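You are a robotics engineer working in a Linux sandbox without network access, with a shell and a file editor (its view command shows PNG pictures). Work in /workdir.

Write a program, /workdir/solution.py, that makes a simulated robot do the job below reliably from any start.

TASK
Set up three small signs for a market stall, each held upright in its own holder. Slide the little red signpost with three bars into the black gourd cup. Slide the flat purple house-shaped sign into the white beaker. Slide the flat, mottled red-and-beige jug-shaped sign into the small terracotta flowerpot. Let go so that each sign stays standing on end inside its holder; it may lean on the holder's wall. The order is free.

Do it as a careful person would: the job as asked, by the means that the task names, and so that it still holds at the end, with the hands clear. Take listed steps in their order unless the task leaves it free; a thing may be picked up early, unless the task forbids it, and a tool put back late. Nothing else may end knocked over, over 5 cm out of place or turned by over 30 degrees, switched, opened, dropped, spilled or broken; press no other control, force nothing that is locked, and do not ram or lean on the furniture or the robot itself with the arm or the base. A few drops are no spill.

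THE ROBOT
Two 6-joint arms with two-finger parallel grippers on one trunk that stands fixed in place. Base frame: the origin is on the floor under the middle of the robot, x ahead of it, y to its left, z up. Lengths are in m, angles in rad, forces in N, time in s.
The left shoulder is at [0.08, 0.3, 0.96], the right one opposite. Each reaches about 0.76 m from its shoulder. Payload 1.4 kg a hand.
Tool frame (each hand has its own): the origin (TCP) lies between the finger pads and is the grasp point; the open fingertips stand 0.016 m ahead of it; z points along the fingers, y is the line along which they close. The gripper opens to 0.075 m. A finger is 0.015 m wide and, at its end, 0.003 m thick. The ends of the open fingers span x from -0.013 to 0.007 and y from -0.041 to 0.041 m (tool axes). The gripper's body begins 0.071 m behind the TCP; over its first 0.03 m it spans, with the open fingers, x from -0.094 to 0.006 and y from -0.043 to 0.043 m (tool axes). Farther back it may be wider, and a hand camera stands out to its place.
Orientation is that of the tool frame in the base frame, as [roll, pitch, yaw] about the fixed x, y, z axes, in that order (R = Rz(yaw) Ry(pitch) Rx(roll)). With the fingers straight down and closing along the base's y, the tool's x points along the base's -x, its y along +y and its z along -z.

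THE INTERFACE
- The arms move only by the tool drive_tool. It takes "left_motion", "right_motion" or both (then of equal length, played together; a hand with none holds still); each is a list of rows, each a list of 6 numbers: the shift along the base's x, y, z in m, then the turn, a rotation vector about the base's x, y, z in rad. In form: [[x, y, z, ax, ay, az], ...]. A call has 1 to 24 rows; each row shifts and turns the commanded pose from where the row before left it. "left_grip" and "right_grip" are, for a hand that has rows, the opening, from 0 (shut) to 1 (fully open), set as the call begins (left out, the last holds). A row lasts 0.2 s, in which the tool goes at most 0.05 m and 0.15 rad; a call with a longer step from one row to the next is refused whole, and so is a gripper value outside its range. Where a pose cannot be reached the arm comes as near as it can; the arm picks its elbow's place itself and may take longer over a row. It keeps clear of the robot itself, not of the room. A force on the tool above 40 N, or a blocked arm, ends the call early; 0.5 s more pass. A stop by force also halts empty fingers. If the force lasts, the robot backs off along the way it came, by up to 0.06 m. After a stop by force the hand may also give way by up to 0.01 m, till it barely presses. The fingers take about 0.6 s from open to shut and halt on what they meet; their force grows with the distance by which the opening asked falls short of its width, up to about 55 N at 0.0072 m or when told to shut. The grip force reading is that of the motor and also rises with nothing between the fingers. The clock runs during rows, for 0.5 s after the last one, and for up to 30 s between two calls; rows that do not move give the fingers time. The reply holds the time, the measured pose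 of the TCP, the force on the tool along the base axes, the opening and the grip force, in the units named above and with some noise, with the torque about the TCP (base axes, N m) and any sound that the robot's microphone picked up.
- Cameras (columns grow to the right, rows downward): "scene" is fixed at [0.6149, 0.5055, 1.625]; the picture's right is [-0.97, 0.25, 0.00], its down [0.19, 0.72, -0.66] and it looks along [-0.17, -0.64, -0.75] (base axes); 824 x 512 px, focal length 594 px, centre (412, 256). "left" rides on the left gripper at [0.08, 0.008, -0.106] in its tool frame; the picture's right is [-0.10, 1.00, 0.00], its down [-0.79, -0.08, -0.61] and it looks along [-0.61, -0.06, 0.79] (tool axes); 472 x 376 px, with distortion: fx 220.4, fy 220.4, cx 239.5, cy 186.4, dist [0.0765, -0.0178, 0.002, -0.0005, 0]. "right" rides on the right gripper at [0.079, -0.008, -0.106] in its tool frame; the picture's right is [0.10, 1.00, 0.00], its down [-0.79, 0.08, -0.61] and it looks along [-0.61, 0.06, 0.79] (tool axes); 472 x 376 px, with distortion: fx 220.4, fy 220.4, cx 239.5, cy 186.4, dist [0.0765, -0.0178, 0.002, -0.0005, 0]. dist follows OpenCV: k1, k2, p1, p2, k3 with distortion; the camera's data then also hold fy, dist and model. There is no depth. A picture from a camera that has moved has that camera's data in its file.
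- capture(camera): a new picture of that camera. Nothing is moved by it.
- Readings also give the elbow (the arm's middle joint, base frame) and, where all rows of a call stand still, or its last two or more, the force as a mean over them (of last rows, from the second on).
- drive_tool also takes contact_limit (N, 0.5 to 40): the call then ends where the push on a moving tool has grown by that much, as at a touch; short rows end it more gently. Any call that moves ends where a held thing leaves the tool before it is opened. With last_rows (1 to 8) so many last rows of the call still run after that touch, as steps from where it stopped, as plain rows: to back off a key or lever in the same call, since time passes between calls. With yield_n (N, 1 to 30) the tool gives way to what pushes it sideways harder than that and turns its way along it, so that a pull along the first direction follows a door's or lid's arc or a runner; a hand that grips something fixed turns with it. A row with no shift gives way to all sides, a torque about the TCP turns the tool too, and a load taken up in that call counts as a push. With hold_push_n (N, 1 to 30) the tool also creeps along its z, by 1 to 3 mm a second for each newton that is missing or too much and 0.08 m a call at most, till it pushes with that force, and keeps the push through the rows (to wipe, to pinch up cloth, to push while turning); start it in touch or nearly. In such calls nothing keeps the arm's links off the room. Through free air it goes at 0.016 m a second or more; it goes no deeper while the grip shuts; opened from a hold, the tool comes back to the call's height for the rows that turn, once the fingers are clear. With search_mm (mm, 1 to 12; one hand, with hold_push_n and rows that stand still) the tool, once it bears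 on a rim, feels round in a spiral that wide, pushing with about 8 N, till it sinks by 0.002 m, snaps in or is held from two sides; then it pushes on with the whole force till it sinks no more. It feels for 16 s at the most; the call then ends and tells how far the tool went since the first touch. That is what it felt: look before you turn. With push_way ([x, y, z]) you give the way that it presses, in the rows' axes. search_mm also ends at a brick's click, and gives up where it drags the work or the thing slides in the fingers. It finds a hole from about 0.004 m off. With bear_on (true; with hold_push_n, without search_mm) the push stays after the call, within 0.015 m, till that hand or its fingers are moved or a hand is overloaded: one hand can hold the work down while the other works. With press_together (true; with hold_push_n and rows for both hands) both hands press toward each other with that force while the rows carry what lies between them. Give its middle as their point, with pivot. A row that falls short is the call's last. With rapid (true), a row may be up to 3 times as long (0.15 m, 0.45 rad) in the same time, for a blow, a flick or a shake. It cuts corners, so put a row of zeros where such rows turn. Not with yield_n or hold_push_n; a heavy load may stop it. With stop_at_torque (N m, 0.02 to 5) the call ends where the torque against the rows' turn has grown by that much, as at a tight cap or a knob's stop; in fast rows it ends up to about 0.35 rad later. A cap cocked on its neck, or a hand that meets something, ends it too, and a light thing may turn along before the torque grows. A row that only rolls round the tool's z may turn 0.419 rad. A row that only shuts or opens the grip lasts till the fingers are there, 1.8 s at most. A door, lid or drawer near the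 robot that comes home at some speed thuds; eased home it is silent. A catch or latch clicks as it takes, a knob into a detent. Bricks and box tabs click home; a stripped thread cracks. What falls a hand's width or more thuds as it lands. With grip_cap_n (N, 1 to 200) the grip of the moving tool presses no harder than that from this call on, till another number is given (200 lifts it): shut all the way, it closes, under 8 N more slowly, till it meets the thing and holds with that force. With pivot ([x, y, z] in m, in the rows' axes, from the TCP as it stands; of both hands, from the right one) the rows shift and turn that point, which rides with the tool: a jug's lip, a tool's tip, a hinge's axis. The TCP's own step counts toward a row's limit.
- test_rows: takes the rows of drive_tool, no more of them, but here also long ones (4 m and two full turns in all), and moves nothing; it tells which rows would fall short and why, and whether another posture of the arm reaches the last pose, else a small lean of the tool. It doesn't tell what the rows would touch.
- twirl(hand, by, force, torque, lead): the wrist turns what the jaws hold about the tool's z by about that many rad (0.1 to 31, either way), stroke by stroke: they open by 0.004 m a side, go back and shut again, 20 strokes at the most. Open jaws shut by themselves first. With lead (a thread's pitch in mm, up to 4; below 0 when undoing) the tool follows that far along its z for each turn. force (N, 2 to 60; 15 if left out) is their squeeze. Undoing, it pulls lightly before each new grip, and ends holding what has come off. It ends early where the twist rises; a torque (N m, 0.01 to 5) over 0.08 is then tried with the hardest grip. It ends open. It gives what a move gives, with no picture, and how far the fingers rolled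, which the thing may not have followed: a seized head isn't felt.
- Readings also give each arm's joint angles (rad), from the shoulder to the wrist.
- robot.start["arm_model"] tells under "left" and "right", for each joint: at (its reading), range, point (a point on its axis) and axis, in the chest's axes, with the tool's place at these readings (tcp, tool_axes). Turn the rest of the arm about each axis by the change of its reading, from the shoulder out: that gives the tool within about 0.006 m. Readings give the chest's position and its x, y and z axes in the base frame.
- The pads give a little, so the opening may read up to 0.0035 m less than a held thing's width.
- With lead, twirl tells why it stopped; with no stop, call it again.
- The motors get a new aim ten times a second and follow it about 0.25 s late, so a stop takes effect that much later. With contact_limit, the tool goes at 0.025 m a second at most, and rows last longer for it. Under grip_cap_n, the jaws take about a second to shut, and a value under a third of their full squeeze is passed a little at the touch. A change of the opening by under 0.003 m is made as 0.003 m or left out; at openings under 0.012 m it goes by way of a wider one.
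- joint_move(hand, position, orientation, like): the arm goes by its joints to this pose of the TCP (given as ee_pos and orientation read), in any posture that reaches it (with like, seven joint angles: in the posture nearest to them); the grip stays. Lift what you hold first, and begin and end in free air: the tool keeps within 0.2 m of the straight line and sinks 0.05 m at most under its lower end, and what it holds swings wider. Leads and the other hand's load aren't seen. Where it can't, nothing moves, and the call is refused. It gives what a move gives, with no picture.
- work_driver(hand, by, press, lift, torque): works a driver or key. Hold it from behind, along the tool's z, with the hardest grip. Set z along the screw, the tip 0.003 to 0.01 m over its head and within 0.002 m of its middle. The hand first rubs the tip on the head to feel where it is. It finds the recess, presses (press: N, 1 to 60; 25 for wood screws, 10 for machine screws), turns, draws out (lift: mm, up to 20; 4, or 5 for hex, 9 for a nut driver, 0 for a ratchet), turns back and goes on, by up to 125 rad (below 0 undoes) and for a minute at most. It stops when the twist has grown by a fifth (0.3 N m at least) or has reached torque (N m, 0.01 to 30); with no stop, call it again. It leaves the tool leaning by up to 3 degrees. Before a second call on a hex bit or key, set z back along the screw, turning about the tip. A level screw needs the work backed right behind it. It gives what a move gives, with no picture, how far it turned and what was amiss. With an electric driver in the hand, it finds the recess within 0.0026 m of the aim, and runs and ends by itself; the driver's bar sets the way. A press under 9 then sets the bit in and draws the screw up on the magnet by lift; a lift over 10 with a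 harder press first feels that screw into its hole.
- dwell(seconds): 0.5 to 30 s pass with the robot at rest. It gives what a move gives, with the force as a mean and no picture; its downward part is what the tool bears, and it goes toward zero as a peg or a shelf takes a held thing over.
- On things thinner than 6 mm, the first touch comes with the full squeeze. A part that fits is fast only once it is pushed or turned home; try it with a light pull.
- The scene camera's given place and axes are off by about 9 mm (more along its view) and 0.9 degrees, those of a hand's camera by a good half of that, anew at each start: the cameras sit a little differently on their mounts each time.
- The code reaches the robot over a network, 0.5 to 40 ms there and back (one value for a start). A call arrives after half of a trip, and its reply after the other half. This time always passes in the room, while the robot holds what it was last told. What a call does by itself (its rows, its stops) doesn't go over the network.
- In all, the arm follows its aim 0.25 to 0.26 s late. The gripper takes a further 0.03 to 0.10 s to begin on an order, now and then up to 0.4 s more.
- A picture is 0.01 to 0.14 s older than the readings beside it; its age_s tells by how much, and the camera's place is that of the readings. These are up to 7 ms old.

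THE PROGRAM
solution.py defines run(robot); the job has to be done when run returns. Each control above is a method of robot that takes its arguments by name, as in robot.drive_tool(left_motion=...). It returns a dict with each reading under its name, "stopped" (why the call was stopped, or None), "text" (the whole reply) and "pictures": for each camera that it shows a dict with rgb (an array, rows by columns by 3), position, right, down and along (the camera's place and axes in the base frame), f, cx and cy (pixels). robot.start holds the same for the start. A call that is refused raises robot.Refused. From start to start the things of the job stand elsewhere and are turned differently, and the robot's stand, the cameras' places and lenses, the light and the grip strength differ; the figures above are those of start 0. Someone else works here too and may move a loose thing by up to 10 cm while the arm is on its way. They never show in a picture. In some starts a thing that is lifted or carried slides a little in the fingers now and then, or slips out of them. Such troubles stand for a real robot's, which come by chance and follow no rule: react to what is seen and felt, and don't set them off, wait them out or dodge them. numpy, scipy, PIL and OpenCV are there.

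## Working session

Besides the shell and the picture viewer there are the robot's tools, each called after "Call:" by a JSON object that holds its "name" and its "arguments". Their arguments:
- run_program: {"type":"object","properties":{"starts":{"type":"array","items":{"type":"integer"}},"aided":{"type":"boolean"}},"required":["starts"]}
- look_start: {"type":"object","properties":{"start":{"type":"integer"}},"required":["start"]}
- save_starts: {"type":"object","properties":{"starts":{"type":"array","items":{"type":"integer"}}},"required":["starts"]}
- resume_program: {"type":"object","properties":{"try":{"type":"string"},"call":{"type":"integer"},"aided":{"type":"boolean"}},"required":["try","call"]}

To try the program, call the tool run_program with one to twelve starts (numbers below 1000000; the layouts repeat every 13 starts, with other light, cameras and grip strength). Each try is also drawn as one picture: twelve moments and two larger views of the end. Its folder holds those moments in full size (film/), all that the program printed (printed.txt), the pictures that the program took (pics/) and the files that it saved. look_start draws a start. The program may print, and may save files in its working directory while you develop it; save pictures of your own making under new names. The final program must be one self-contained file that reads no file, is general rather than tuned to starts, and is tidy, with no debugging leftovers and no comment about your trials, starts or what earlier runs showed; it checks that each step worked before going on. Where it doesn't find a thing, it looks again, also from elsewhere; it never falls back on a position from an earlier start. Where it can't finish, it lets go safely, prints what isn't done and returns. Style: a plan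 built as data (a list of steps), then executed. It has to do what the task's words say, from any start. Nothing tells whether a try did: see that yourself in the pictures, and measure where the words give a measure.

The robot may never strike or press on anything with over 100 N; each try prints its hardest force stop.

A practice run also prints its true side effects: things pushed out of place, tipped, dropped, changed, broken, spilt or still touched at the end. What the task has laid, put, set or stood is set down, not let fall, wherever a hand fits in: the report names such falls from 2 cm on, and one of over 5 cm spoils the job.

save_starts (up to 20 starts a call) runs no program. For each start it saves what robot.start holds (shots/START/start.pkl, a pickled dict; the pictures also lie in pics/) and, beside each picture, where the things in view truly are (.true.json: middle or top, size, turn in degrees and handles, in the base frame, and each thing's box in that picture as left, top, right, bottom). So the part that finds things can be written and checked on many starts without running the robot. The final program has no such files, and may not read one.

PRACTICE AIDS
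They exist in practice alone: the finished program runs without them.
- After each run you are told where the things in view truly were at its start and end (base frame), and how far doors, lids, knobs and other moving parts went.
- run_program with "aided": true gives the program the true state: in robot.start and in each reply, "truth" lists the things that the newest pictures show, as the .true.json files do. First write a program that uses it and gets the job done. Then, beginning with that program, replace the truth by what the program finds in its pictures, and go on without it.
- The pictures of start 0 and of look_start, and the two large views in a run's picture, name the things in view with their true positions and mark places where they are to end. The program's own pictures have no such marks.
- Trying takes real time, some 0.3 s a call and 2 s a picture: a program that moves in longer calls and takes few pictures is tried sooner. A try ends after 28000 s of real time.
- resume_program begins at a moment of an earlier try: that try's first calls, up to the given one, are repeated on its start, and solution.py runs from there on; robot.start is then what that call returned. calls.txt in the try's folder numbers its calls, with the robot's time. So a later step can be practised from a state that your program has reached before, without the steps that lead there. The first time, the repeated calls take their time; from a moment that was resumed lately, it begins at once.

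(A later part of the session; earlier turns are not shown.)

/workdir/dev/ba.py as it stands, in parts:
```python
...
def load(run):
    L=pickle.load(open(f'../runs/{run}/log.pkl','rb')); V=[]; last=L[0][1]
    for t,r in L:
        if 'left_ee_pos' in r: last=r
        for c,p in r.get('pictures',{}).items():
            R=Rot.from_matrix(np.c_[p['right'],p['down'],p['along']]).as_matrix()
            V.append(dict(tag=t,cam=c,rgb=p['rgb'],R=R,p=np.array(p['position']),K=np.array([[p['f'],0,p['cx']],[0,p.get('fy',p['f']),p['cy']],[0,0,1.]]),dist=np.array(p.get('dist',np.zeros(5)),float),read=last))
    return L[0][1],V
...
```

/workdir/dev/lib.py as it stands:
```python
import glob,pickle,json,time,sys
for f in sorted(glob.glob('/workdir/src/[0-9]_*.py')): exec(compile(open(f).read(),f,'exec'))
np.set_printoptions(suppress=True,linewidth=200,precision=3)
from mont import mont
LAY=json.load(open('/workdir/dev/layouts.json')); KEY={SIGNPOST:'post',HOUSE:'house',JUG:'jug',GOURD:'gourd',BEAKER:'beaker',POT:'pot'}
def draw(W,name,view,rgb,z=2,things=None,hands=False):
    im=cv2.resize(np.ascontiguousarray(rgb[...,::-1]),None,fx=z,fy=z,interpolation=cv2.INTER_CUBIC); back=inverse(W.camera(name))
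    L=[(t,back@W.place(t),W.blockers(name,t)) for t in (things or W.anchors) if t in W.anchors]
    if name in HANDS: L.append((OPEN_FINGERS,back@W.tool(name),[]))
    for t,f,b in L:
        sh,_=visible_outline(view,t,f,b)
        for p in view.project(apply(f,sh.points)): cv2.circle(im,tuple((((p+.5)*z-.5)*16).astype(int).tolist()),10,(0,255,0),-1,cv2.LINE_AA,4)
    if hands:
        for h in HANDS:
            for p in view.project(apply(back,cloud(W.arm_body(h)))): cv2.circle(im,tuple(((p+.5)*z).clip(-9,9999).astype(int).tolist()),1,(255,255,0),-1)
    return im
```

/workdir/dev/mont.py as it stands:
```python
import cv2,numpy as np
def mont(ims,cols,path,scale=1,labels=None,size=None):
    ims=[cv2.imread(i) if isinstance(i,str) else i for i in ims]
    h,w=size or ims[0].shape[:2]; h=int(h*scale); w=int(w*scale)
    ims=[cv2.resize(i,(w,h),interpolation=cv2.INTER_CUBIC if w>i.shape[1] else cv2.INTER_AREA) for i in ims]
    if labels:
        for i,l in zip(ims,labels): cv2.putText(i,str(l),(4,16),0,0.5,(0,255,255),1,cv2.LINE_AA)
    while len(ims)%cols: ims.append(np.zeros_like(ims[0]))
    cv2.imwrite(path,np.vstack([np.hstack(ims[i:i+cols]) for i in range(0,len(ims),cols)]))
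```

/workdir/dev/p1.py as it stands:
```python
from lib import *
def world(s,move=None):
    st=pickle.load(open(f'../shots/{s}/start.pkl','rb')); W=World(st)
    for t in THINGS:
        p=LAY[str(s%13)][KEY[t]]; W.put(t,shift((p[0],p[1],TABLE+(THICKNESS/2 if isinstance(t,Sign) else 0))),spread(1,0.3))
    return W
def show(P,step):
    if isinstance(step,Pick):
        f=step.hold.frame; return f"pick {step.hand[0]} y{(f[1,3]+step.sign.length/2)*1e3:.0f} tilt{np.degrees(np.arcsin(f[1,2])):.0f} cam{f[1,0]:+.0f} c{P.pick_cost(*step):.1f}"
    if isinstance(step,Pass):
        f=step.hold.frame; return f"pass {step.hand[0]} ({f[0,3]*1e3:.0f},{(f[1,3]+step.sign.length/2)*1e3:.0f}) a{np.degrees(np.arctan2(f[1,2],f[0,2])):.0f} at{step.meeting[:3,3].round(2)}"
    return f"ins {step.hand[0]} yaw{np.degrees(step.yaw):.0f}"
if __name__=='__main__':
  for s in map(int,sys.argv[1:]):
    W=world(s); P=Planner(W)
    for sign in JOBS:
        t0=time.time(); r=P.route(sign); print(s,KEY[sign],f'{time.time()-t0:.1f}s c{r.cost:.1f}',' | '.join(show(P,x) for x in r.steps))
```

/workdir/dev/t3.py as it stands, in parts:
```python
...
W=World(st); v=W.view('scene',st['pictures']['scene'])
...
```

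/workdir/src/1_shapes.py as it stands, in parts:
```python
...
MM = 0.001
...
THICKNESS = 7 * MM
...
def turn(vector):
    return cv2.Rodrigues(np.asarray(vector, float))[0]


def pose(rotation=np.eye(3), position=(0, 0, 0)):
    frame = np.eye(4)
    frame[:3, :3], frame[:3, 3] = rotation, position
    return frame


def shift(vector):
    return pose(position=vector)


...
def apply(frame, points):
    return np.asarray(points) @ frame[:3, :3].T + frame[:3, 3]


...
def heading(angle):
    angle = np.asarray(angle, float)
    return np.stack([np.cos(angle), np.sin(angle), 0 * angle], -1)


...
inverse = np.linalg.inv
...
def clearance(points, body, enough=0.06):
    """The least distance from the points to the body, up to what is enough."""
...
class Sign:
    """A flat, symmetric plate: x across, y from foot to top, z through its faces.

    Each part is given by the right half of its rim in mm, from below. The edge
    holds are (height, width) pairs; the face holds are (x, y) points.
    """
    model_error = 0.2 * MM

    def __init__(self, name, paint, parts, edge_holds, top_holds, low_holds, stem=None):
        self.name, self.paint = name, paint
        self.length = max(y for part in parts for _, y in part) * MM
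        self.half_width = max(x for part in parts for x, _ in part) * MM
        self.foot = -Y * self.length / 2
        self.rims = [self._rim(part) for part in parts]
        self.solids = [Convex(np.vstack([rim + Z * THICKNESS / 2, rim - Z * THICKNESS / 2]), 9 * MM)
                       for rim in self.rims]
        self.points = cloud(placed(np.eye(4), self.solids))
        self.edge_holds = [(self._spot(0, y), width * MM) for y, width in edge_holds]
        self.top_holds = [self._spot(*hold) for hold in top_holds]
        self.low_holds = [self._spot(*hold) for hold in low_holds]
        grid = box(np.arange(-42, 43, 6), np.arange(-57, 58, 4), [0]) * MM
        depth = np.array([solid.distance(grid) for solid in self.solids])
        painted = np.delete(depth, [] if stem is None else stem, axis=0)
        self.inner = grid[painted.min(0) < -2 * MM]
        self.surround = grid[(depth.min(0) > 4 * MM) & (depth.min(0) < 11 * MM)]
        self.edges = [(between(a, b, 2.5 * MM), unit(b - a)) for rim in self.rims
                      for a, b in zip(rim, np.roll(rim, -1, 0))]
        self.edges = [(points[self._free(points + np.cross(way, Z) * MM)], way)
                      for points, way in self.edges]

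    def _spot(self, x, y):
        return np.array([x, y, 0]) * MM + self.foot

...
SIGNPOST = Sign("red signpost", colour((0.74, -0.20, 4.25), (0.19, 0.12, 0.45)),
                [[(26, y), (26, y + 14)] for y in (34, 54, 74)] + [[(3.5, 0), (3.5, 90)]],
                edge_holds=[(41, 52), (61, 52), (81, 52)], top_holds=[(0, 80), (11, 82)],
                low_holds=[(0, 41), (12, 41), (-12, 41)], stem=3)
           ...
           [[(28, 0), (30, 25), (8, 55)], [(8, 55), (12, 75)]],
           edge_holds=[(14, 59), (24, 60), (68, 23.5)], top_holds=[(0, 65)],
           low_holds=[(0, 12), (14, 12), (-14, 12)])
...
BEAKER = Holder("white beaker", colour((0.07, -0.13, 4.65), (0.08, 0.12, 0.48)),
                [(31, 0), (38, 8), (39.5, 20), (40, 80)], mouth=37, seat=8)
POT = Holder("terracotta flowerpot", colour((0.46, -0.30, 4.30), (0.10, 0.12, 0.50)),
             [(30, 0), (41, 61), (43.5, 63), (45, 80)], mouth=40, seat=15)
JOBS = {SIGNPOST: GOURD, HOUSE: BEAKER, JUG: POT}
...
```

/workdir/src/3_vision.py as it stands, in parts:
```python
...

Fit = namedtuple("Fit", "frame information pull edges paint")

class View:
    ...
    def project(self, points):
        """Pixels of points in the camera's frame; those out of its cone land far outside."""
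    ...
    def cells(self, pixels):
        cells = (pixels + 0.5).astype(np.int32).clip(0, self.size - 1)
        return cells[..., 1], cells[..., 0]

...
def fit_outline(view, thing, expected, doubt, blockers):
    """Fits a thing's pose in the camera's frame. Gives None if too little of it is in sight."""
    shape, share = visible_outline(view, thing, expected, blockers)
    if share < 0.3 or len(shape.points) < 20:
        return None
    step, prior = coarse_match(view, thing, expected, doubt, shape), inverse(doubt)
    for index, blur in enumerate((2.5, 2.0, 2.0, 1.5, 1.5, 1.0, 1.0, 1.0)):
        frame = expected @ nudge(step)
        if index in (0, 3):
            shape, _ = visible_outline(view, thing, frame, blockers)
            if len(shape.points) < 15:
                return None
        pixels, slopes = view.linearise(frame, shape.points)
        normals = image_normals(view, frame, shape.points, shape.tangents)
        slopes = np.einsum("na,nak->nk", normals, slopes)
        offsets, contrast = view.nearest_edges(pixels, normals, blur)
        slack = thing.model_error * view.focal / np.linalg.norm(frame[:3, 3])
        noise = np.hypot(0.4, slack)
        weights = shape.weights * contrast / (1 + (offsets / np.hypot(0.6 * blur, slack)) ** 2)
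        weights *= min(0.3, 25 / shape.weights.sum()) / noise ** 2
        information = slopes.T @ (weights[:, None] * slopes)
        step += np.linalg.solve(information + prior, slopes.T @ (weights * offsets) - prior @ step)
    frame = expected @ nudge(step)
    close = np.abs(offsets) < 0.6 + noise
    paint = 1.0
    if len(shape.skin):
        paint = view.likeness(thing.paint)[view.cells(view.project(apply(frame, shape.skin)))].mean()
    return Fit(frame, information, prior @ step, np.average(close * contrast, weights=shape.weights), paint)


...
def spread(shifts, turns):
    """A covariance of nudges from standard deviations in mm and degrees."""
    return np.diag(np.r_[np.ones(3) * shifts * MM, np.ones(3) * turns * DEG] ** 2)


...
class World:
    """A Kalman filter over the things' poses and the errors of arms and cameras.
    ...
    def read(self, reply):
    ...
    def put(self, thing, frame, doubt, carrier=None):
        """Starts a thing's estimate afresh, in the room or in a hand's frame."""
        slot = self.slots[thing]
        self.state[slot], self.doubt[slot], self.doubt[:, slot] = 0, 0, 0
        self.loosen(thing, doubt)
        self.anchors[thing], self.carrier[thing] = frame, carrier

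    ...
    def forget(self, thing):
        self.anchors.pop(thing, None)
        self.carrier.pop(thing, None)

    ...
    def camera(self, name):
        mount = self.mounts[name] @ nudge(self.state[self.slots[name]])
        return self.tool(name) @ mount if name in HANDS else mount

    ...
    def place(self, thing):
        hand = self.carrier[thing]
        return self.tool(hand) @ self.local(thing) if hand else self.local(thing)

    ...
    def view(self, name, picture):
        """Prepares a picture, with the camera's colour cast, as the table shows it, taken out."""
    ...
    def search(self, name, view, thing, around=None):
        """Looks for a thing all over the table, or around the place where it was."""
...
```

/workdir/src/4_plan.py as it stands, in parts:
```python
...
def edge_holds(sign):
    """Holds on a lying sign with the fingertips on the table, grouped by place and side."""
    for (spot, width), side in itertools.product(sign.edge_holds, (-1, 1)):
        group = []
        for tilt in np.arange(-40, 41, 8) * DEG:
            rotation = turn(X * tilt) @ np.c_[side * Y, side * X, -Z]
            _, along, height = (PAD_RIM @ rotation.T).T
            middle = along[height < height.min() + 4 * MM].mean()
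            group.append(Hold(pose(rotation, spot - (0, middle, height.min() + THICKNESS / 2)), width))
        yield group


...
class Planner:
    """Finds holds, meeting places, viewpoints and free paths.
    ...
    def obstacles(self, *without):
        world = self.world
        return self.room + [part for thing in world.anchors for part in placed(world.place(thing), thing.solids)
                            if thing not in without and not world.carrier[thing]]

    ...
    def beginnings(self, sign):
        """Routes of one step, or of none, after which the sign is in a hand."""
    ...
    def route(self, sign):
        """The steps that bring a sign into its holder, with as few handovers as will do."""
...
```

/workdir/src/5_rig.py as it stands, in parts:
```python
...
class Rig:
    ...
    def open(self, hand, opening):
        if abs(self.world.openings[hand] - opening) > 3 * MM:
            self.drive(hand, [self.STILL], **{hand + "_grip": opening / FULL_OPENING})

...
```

View /workdir/v/m.png

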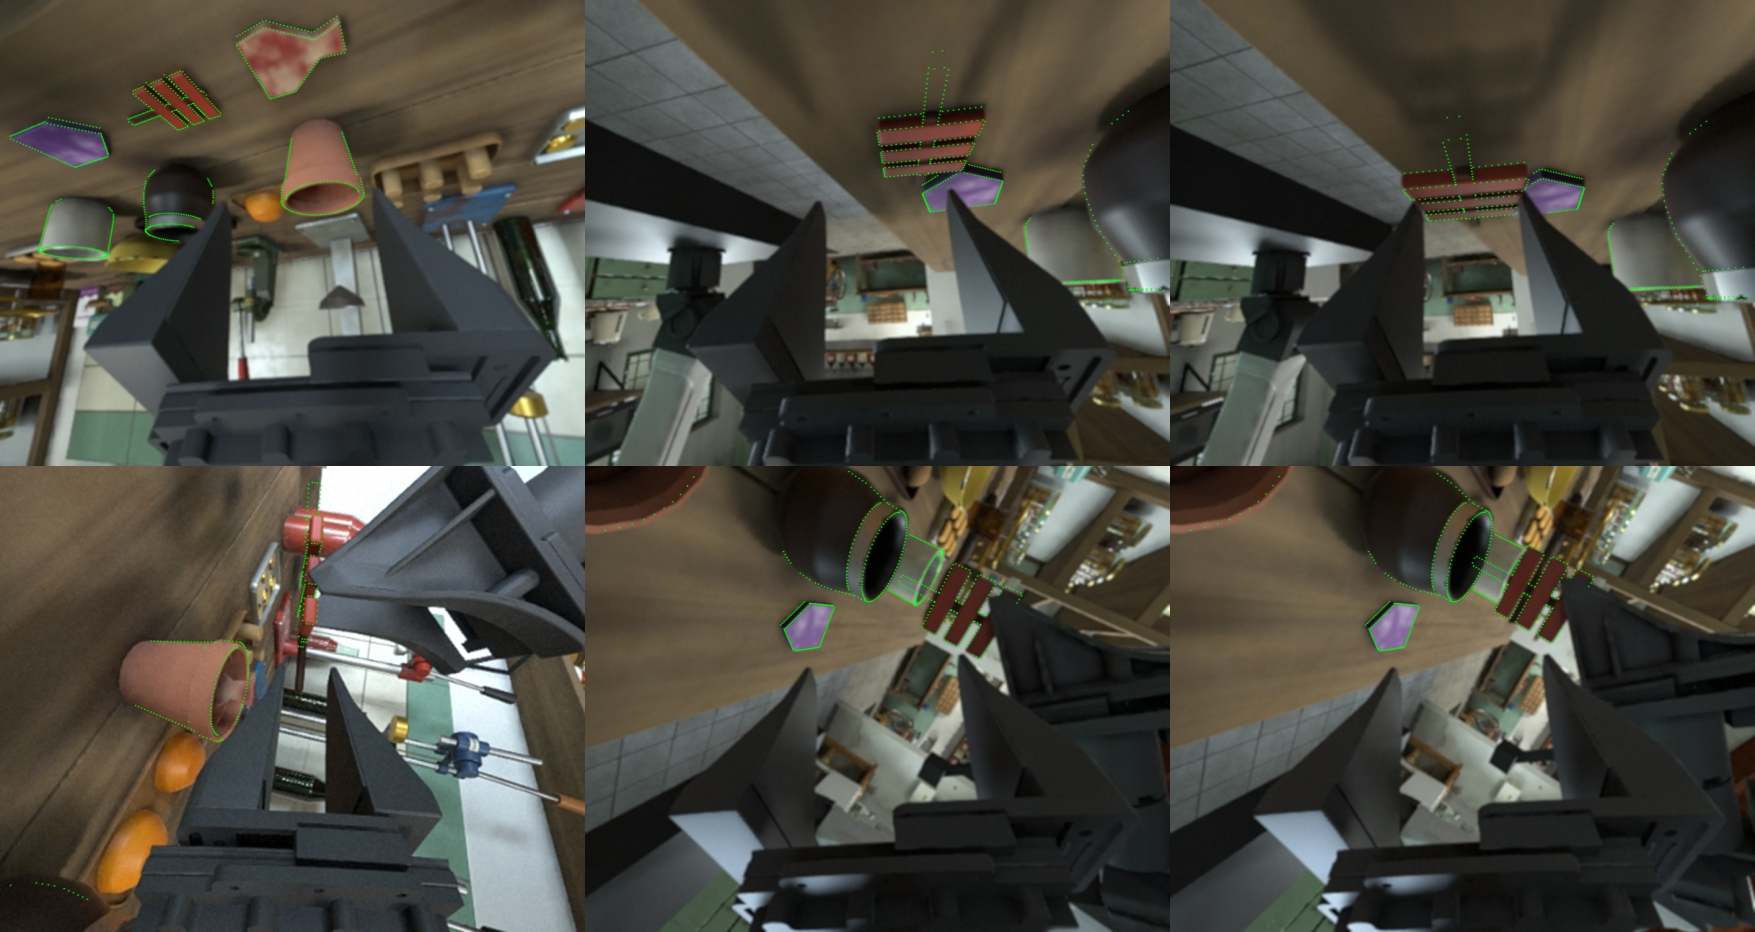

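```bash
cd /workdir/dev; cat t1.py; cat t3.py; cat > f1.py <<'E'
from lib import *
FL=shift(SIGNPOST._spot(0,61))@pose(turn(Z*np.pi))@shift(-SIGNPOST._spot(0,61))
line=np.array([SIGNPOST._spot(0,y) for y in range(4,29,2)])
for s in range(20):
    st=pickle.load(open(f'../shots/{s}/start.pkl','rb')); W=World(st); v=W.view('scene',st['pictures']['scene'])
    if not W.search('scene',v,SIGNPOST): print(s,'none'); continue
    out=[]
    for f in (W.place(SIGNPOST),W.place(SIGNPOST)@FL):
        e=inverse(W.camera('scene'))@f
        fit=fit_outline(v,SIGNPOST,e,spread((6,6,4),(1,1,8)),[])
        g=lambda d: v.hues[v.cells(v.project(apply(fit.frame,line+np.array(d)*MM)))]
        c=g((0,0,1)); a,b=g((10,0,-3.5)),g((-10,0,-3.5))
        out.append(f"yaw{np.degrees(np.arctan2(f[1,0],f[0,0])):5.0f} e{fit.edges:.2f} c{np.median(c,0).round(2)} d{np.median(c-np.minimum(a,b),0)[2]:.2f}")
    print(s,*out,sep=' | ')
E
python3 f1.py
```

```text
from lib import *
for s in map(int,sys.argv[1:]):
    st=pickle.load(open(f'../shots/{s}/start.pkl','rb')); t0=time.time(); W=World(st); v=W.view('scene',st['pictures']['scene']); out=f'{s:3d}'
    q={}
    for t in THINGS:
        if W.search('scene',v,t):
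            fit=W.match('scene',v,t); q[t]=fit
    for t in THINGS:
        if t in q:
            T=W.place(t); e=(T[:2,3]-LAY[str(s%13)][KEY[t]][:2])*1e3; fit=q[t]
            out+=f' | {KEY[t][:3]} {e[0]:3.0f},{e[1]:3.0f} {np.degrees(step_of(T)[5]):2.0f} '+(f'e{fit.edges:.2f} p{fit.paint:.2f}' if fit else 'None')
        else: out+=f' | {KEY[t]} MISSING'
    c=W.state[W.slots['scene']]
    print(out,(c[:3]*1e3).round(0),np.degrees(c[3:]).round(1),f'{time.time()-t0:.1f}s')
    cv2.imwrite(f'../v/s{s}.png',draw(W,'scene',v,st['pictures']['scene']['rgb'],hands=True))
from lib import *
s=int(sys.argv[1]); fing=len(sys.argv)>2
L=pickle.load(open(f'../runs/003_start{s}/log.pkl','rb')); st=L[0][1]
W=World(st); v=W.view('scene',st['pictures']['scene'])
for t in THINGS: W.search('scene',v,t)
ims=[]; labs=[]
for tag,r in L[1:]:
    if 'left_ee_pos' in r: W.read(r)
    for name,pic in r.get('pictures',{}).items():
        if name=='scene': continue
        t0=time.time(); v=W.view(name,pic); out=f'{tag:8s}'
        ts=[t for t in THINGS if t in W.anchors]
        if fing and W.openings[name]>.07: ts=[OPEN_FINGERS]+ts
        for t in ts:
            exp,_=W.expect(name,t); f=W.match(name,v,t)
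            k=KEY.get(t,'fin')[:3]
            if f is None: out+=f' | {k} -'+' '*14; continue
            d=step_of(inverse(exp)@f.frame); ok=f.edges>.45 and f.paint>.25
            out+=f' | {k} {np.linalg.norm(d[:3])*1e3:4.1f} e{f.edges:.2f} p{f.paint:.2f}'+('' if ok else '!')
            if ok: W.absorb(name,v,t,f)
        print(out,f'{time.time()-t0:.1f}s'); ims.append(draw(W,name,v,pic['rgb'])); labs.append(tag)
for t in W.anchors: print(KEY[t],((W.place(t)[:2,3]-LAY[str(s%13)][KEY[t]][:2])*1e3).round(1),round((W.place(t)[2,3]-TABLE)*1e3,1),np.degrees(step_of(W.place(t))[3:]).round(1))
for h in HANDS:
    c=W.state[W.slots[h]]; print(h,(c[:3]*1e3).round(1),np.degrees(c[3:]).round(2)); print(np.degrees(W.state[W.slots[h,'joints']]).reshape(-1,6).round(1))
mont(ims[:12],4,'../v/m.png',0.5,labs); pickle.dump((ims,labs),open('/tmp/ims.pkl','wb'))
0 | yaw   -1 e0.96 c[ 0.26 -0.12  4.26] d-0.07 | yaw  179 e0.88 c[ 0.19 -0.23  4.43] d-0.05
1 | yaw    0 e0.87 c[ 0.33 -0.17  3.85] d-0.18 | yaw -180 e0.79 c[ 0.19 -0.22  4.34] d-0.01
2 | yaw   -0 e0.92 c[ 0.38 -0.23  3.71] d-0.09 | yaw  180 e0.81 c[ 0.17 -0.22  4.4 ] d-0.03
3 | yaw    0 e0.94 c[ 0.44 -0.3   3.69] d-0.57 | yaw -180 e0.85 c[ 0.19 -0.22  4.43] d0.02
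4 | yaw    2 e0.91 c[ 0.47 -0.32  3.54] d-0.70 | yaw -178 e0.79 c[ 0.2  -0.23  4.33] d0.06
5 | yaw    1 e0.95 c[ 0.33 -0.2   3.89] d-0.23 | yaw -179 e0.85 c[ 0.19 -0.22  4.46] d-0.02
6 | yaw   -0 e0.82 c[ 0.28 -0.12  4.21] d-0.19 | yaw  180 e0.78 c[ 0.2  -0.24  4.41] d-0.02
7 | yaw    0 e0.93 c[ 0.3  -0.15  3.99] d-0.19 | yaw -180 e0.85 c[ 0.2  -0.23  4.44] d-0.06
8 | yaw    0 e0.96 c[ 0.32 -0.18  3.93] d-0.29 | yaw -180 e0.84 c[ 0.19 -0.24  4.4 ] d0.01
9 none
10 | yaw    0 e0.97 c[ 0.46 -0.29  3.28] d-0.44 | yaw -180 e0.88 c[ 0.2  -0.26  4.21] d-0.02
11 | yaw   -0 e0.95 c[ 0.46 -0.31  3.41] d-0.52 | yaw  180 e0.82 c[ 0.2  -0.23  4.4 ] d-0.01
12 | yaw    1 e0.97 c[ 0.4  -0.28  3.32] d-0.26 | yaw -179 e0.84 c[ 0.19 -0.23  4.32] d-0.02
13 | yaw   -1 e0.93 c[ 0.24 -0.11  4.2 ] d-0.01 | yaw  179 e0.87 c[ 0.2  -0.24  4.24] d-0.04
14 | yaw   -0 e0.98 c[ 0.28 -0.14  4.14] d-0.12 | yaw  180 e0.91 c[ 0.19 -0.22  4.53] d-0.02
15 | yaw    1 e0.94 c[ 0.37 -0.18  3.62] d-0.21 | yaw -179 e0.83 c[ 0.2  -0.26  4.23] d-0.11
16 | yaw   -1 e0.94 c[ 0.24 -0.08  4.17] d-0.10 | yaw  179 e0.88 c[ 0.2  -0.24  4.22] d-0.04
17 | yaw    1 e0.94 c[ 0.44 -0.28  3.72] d-0.46 | yaw -179 e0.83 c[ 0.18 -0.21  4.36] d0.01
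18 | yaw    0 e0.87 c[ 0.28 -0.13  3.92] d-0.14 | yaw -180 e0.76 c[ 0.2  -0.25  4.35] d-0.02
19 | yaw    0 e0.98 c[ 0.42 -0.25  3.77] d-0.47 | yaw -180 e0.83 c[ 0.19 -0.22  4.33] d0.01
```

```bash
cd /workdir; cp -r src /tmp/src_ctx2; python3 - <<'E'
import re
def sub(f,a,b,n=1):
    s=open(f).read(); assert s.count(a)>=1,(f,a); open(f,'w').write(s.replace(a,b) if n==0 else s.replace(a,b,n))
f='src/1_shapes.py'
sub(f,'''    Each part is given by the right half of its rim in mm, from below. The edge
    holds are (height, width) pairs; the face holds are (x, y) points.
    """''','''    Each part is given by the right half of its rim in mm, from below. The edge
    holds are (height, width) pairs; the face holds are (x, y) points. A sign on a
    stem looks much the same turned end for end about its board: that is its twin.
    """''')
sub(f,'''        self.inner = grid[painted.min(0) < -2 * MM]
''','''        self.inner = grid[painted.min(0) < -2 * MM]
        self.twin = None if stem is None else pose(
            turn(Z * np.pi), 2 * np.delete(self.rims, stem, axis=0).mean((0, 1)))
''')
sub(f,"edge_holds=[(14, 59), (24, 60), (68, 23.5)]","edge_holds=[(12, 59), (22, 60)]")
sub(f,"mouth=37, seat=8","mouth=37, seat=5")
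sub(f,"mouth=40, seat=15","mouth=40, seat=27")
f='src/3_vision.py'
sub(f,'Fit = namedtuple("Fit", "frame information pull edges paint")','Fit = namedtuple("Fit", "frame information pull edges paint evidence")')
sub(f,'''    close = np.abs(offsets) < 0.6 + noise
''','''    found = (np.abs(offsets) < 0.6 + noise) * contrast
''')
sub(f,'''    return Fit(frame, information, prior @ step, np.average(close * contrast, weights=shape.weights), paint)''','''    return Fit(frame, information, prior @ step, np.average(found, weights=shape.weights), paint,
               (found - 0.45) @ shape.weights)''')
f='src/4_plan.py'
sub(f,"spot - (0, middle, height.min() + THICKNESS / 2)","spot - (0, middle, height.min() + 2.3 * MM)")
E
cd dev; python3 p1.py 0 1 2 3 4 5 6 7 8 9 10 11 12 | cut -c1-190
```

```text
0 post 1.1s c9.4 pick r y75 tilt40 cam-1 c2.6 | pass l (-16,33) a60 at[0.54 0.11 0.96] | pass r (3,86) a-26 at[ 0.52 -0.06  0.99] | ins r yaw30
0 house 2.1s c7.6 pick r y29 tilt8 cam-1 c1.4 | pass l (-0,4) a90 at[ 0.57 -0.03  0.97] | pass r (-7,76) a-40 at[0.56 0.05 0.98] | ins r yaw0
0 jug 1.6s c7.7 pick l y18 tilt-40 cam+1 c1.1 | pass r (-4,4) a60 at[0.52 0.1  1.06] | pass l (-8,69) a-26 at[0.55 0.12 1.02] | ins l yaw0
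1 post 1.6s c3.8 pick l y45 tilt-24 cam+1 c0.6 | pass r (4,88) a-40 at[0.45 0.02 0.96] | ins r yaw45
1 house 4.0s c6.5 pick r y45 tilt-8 cam+1 c0.1 | pass l (-5,5) a60 at[ 0.47 -0.03  0.97] | pass r (-6,77) a-50 at[0.41 0.04 1.04] | ins r yaw0
1 jug 0.9s c2.7 pick r y7 tilt32 cam-1 c0.2 | pass l (-7,71) a-40 at[0.46 0.09 0.97] | ins l yaw0
2 post 1.6s c3.4 pick r y36 tilt32 cam-1 c0.1 | pass l (3,86) a-26 at[0.46 0.09 0.97] | ins l yaw330
2 house 5.0s c6.2 pick r y46 tilt-24 cam-1 c0.2 | pass l (-5,5) a60 at[ 0.47 -0.03  0.97] | pass r (-6,77) a-50 at[0.41 0.04 1.04] | ins r yaw0
2 jug 1.2s c2.7 pick r y8 tilt24 cam-1 c0.2 | pass l (-7,71) a-40 at[0.46 0.09 0.97] | ins l yaw0
3 post 1.1s c3.1 pick r y36 tilt32 cam-1 c0.1 | pass l (3,87) a-32 at[0.52 0.03 0.96] | ins l yaw0
3 house 3.5s c6.6 pick r y40 tilt24 cam-1 c0.5 | pass l (-5,5) a60 at[0.43 0.08 0.95] | pass r (-7,76) a-40 at[ 0.47 -0.06  0.99] | ins r yaw15
3 jug 2.5s c6.4 pick l y21 tilt8 cam-1 c0.6 | pass r (0,3) a90 at[ 0.5  -0.07  0.95] | pass l (-7,71) a-40 at[ 0.5  -0.01  1.02] | ins l yaw0
4 post 2.2s c2.9 pick r y36 tilt32 cam-1 c0.1 | pass l (3,87) a-32 at[0.46 0.09 0.97] | ins l yaw315
4 house 1.4s c4.5 pick l y48 tilt-24 cam+1 c0.9 | pass r (6,77) a-130 at[0.38 0.07 0.99] | ins r yaw225
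4 jug 0.8s c3.6 pick r y6 tilt40 cam-1 c1.0 | pass l (-8,70) a-32 at[ 0.45 -0.05  0.98] | ins l yaw15
5 post 2.1s c3.0 pick r y37 tilt24 cam-1 c0.1 | pass l (3,87) a-32 at[0.42 0.1  0.96] | ins l yaw315
5 house 3.9s c5.7 pick r y46 tilt-8 cam-1 c0.0 | pass l (9,5) a60 at[ 0.45 -0.05  0.95] | pass r (-6,77) a-50 at[0.41 0.04 1.04] | ins r yaw0
5 jug 0.9s c2.7 pick r y7 tilt32 cam-1 c0.2 | pass l (-7,71) a-40 at[0.46 0.09 0.97] | ins l yaw0
6 post 1.0s c3.3 pick r y36 tilt32 cam-1 c0.1 | pass l (3,87) a-32 at[ 0.47 -0.06  1.02] | ins l yaw330
6 house 3.5s c6.1 pick r y42 tilt16 cam-1 c0.0 | pass l (-5,5) a60 at[0.43 0.08 0.95] | pass r (-7,76) a-40 at[ 0.47 -0.06  0.99] | ins r yaw15
6 jug 3.2s c6.0 pick l y24 tilt-16 cam-1 c0.1 | pass r (0,3) a90 at[0.5  0.03 0.97] | pass l (8,69) a-154 at[0.46 0.12 0.98] | ins l yaw150
7 post 1.5s c3.5 pick l y45 tilt-24 cam+1 c0.2 | pass r (4,88) a-40 at[0.42 0.05 0.97] | ins r yaw0
7 house 5.4s c6.0 pick r y42 tilt16 cam-1 c0.1 | pass l (-5,5) a60 at[ 0.47 -0.03  0.97] | pass r (-6,77) a-50 at[0.41 0.04 1.04] | ins r yaw0
7 jug 1.7s c2.8 pick r y6 tilt40 cam-1 c0.3 | pass l (-8,69) a-26 at[ 0.45 -0.05  0.98] | ins l yaw0
8 post 1.8s c7.0 pick r y42 tilt32 cam+1 c1.9 | pass l (3,86) a-26 at[ 0.51 -0.07  0.98] | ins l yaw330
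8 house 2.0s c8.8 pick r y38 tilt40 cam-1 c1.3 | pass l (-5,5) a60 at[ 0.55 -0.09  0.96] | pass r (-8,75) a-32 at[ 0.52 -0.06  0.99] | ins r yaw0
8 jug 2.2s c6.1 pick l y28 tilt-40 cam+1 c0.3 | pass r (0,3) a90 at[0.54 0.09 0.98] | pass l (-8,69) a-26 at[ 0.55 -0.01  1.02] | ins l yaw0
9 post 3.4s c2.8 pick l y43 tilt-16 cam+1 c0.1 | pass r (4,88) a-40 at[0.4  0.02 0.96] | ins r yaw45
9 house 2.0s c4.5 pick l y48 tilt-24 cam+1 c0.8 | pass r (6,77) a-130 at[0.33 0.07 0.99] | ins r yaw180
9 jug 2.1s c3.0 pick r y16 tilt40 cam-1 c0.3 | pass l (-8,70) a-32 at[ 0.4  -0.11  1.01] | ins l yaw0
10 post 2.7s c8.0 pick r y75 tilt40 cam-1 c1.7 | pass l (-16,33) a60 at[ 0.55 -0.05  0.99] | pass r (3,87) a-32 at[ 0.52 -0.06  0.99] | ins r yaw15
10 house 3.8s c6.4 pick r y44 tilt0 cam-1 c0.4 | pass l (-5,5) a60 at[0.53 0.   0.98] | pass r (-7,76) a-40 at[ 0.52 -0.06  0.99] | ins r yaw0
10 jug 0.6s c3.5 pick r y6 tilt40 cam-1 c0.8 | pass l (-8,70) a-32 at[ 0.52 -0.06  1.02] | ins l yaw0
11 post 2.9s c3.1 pick r y36 tilt32 cam-1 c0.1 | pass l (3,87) a-32 at[ 0.4  -0.11  1.01] | ins l yaw315
11 house 4.3s c5.1 pick r y12 tilt24 cam-1 c0.2 | pass l (-8,75) a-32 at[0.41 0.09 0.97] | ins l yaw315
11 jug 1.9s c2.9 pick r y6 tilt40 cam-1 c0.3 | pass l (-8,69) a-26 at[ 0.4  -0.05  0.98] | ins l yaw0
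12 post 3.1s c3.6 pick r y37 tilt24 cam-1 c0.1 | pass l (3,86) a-26 at[0.41 0.09 0.97] | ins l yaw330
12 house 6.6s c5.8 pick r y44 tilt0 cam-1 c0.0 | pass l (-5,5) a60 at[ 0.4 -0.   1. ] | pass r (-6,77) a-50 at[0.36 0.04 1.04] | ins r yaw0
12 jug 2.8s c2.8 pick r y6 tilt40 cam-1 c0.3 | pass l (-8,69) a-26 at[ 0.4  -0.05  0.98] | ins l yaw345
```

```bash
cd /workdir/dev; cat > p4.py <<'E'
from p1 import *
rng=np.random.default_rng(int(sys.argv[1])); spin=sys.argv[2]=='spin'; res=[]
while len(res)<int(sys.argv[3]):
    s=rng.integers(13); W=world(s); P=Planner(W); sign=list(JOBS)[rng.integers(3)]
    d=heading(rng.uniform(0,6.28))*rng.uniform(.04,.10); yaw=rng.uniform(-3.14,3.14) if spin else 0
    f=shift(d)@W.place(sign)@pose(turn(Z*yaw)); pts=apply(f,sign.points)
    g=clearance(pts,P.obstacles(sign))
    if g<0.002 or pts[:,0].min()<P.row[0]-0.09: continue
    W.put(sign,f,spread(1,1))
    for o in JOBS:
        if o is not sign: W.forget(o)
    b=P.beginnings(sign); r=P.route(sign) if b else None
    res.append((bool(b),bool(r and r.steps)))
    if not(r and r.steps) or r.cost>9: print(s,KEY[sign],'x%.2f dx%.0f dy%.0f yaw%.0f gap%.0f'%(f[0,3],d[0]*1e3,d[1]*1e3,np.degrees(yaw),clearance(pts,P.obstacles(sign))*1e3),'picks',len(b),r and round(r.cost,1))
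print(np.mean(res,0))
E
(python3 p4.py 1 no 60 > /tmp/a.txt &  python3 p4.py 2 spin 60 > /tmp/b.txt; wait); cat /tmp/a.txt; echo; cat /tmp/b.txt
```

```text
6 house x0.54 dx46 dy-15 yaw0 gap3 picks 5 9.8
8 jug x0.59 dx49 dy-48 yaw0 gap5 picks 0 None
12 jug x0.45 dx60 dy-53 yaw0 gap9 picks 0 None
0 jug x0.57 dx28 dy57 yaw0 gap17 picks 0 None
8 jug x0.60 dx60 dy59 yaw0 gap14 picks 0 None
5 jug x0.50 dx58 dy6 yaw0 gap29 picks 0 None
0 post x0.56 dx23 dy46 yaw0 gap14 picks 0 None
8 jug x0.58 dx38 dy-16 yaw0 gap33 picks 0 None
7 jug x0.48 dx42 dy17 yaw0 gap8 picks 0 None
12 jug x0.44 dx46 dy20 yaw0 gap2 picks 0 None
11 post x0.43 dx40 dy-4 yaw0 gap12 picks 0 None
[0.833 0.833]

3 post x0.57 dx80 dy20 yaw-16 gap40 picks 0 None
1 post x0.46 dx23 dy-40 yaw-18 gap6 picks 0 None
1 house x0.39 dx-46 dy-82 yaw132 gap4 picks 0 None
6 post x0.58 dx95 dy-20 yaw-92 gap14 picks 0 None
3 jug x0.49 dx4 dy44 yaw88 gap18 picks 0 None
0 jug x0.59 dx48 dy-14 yaw-125 gap34 picks 3 9.4
8 house x0.58 dx42 dy-68 yaw-150 gap11 picks 0 None
[0.9 0.9]
```

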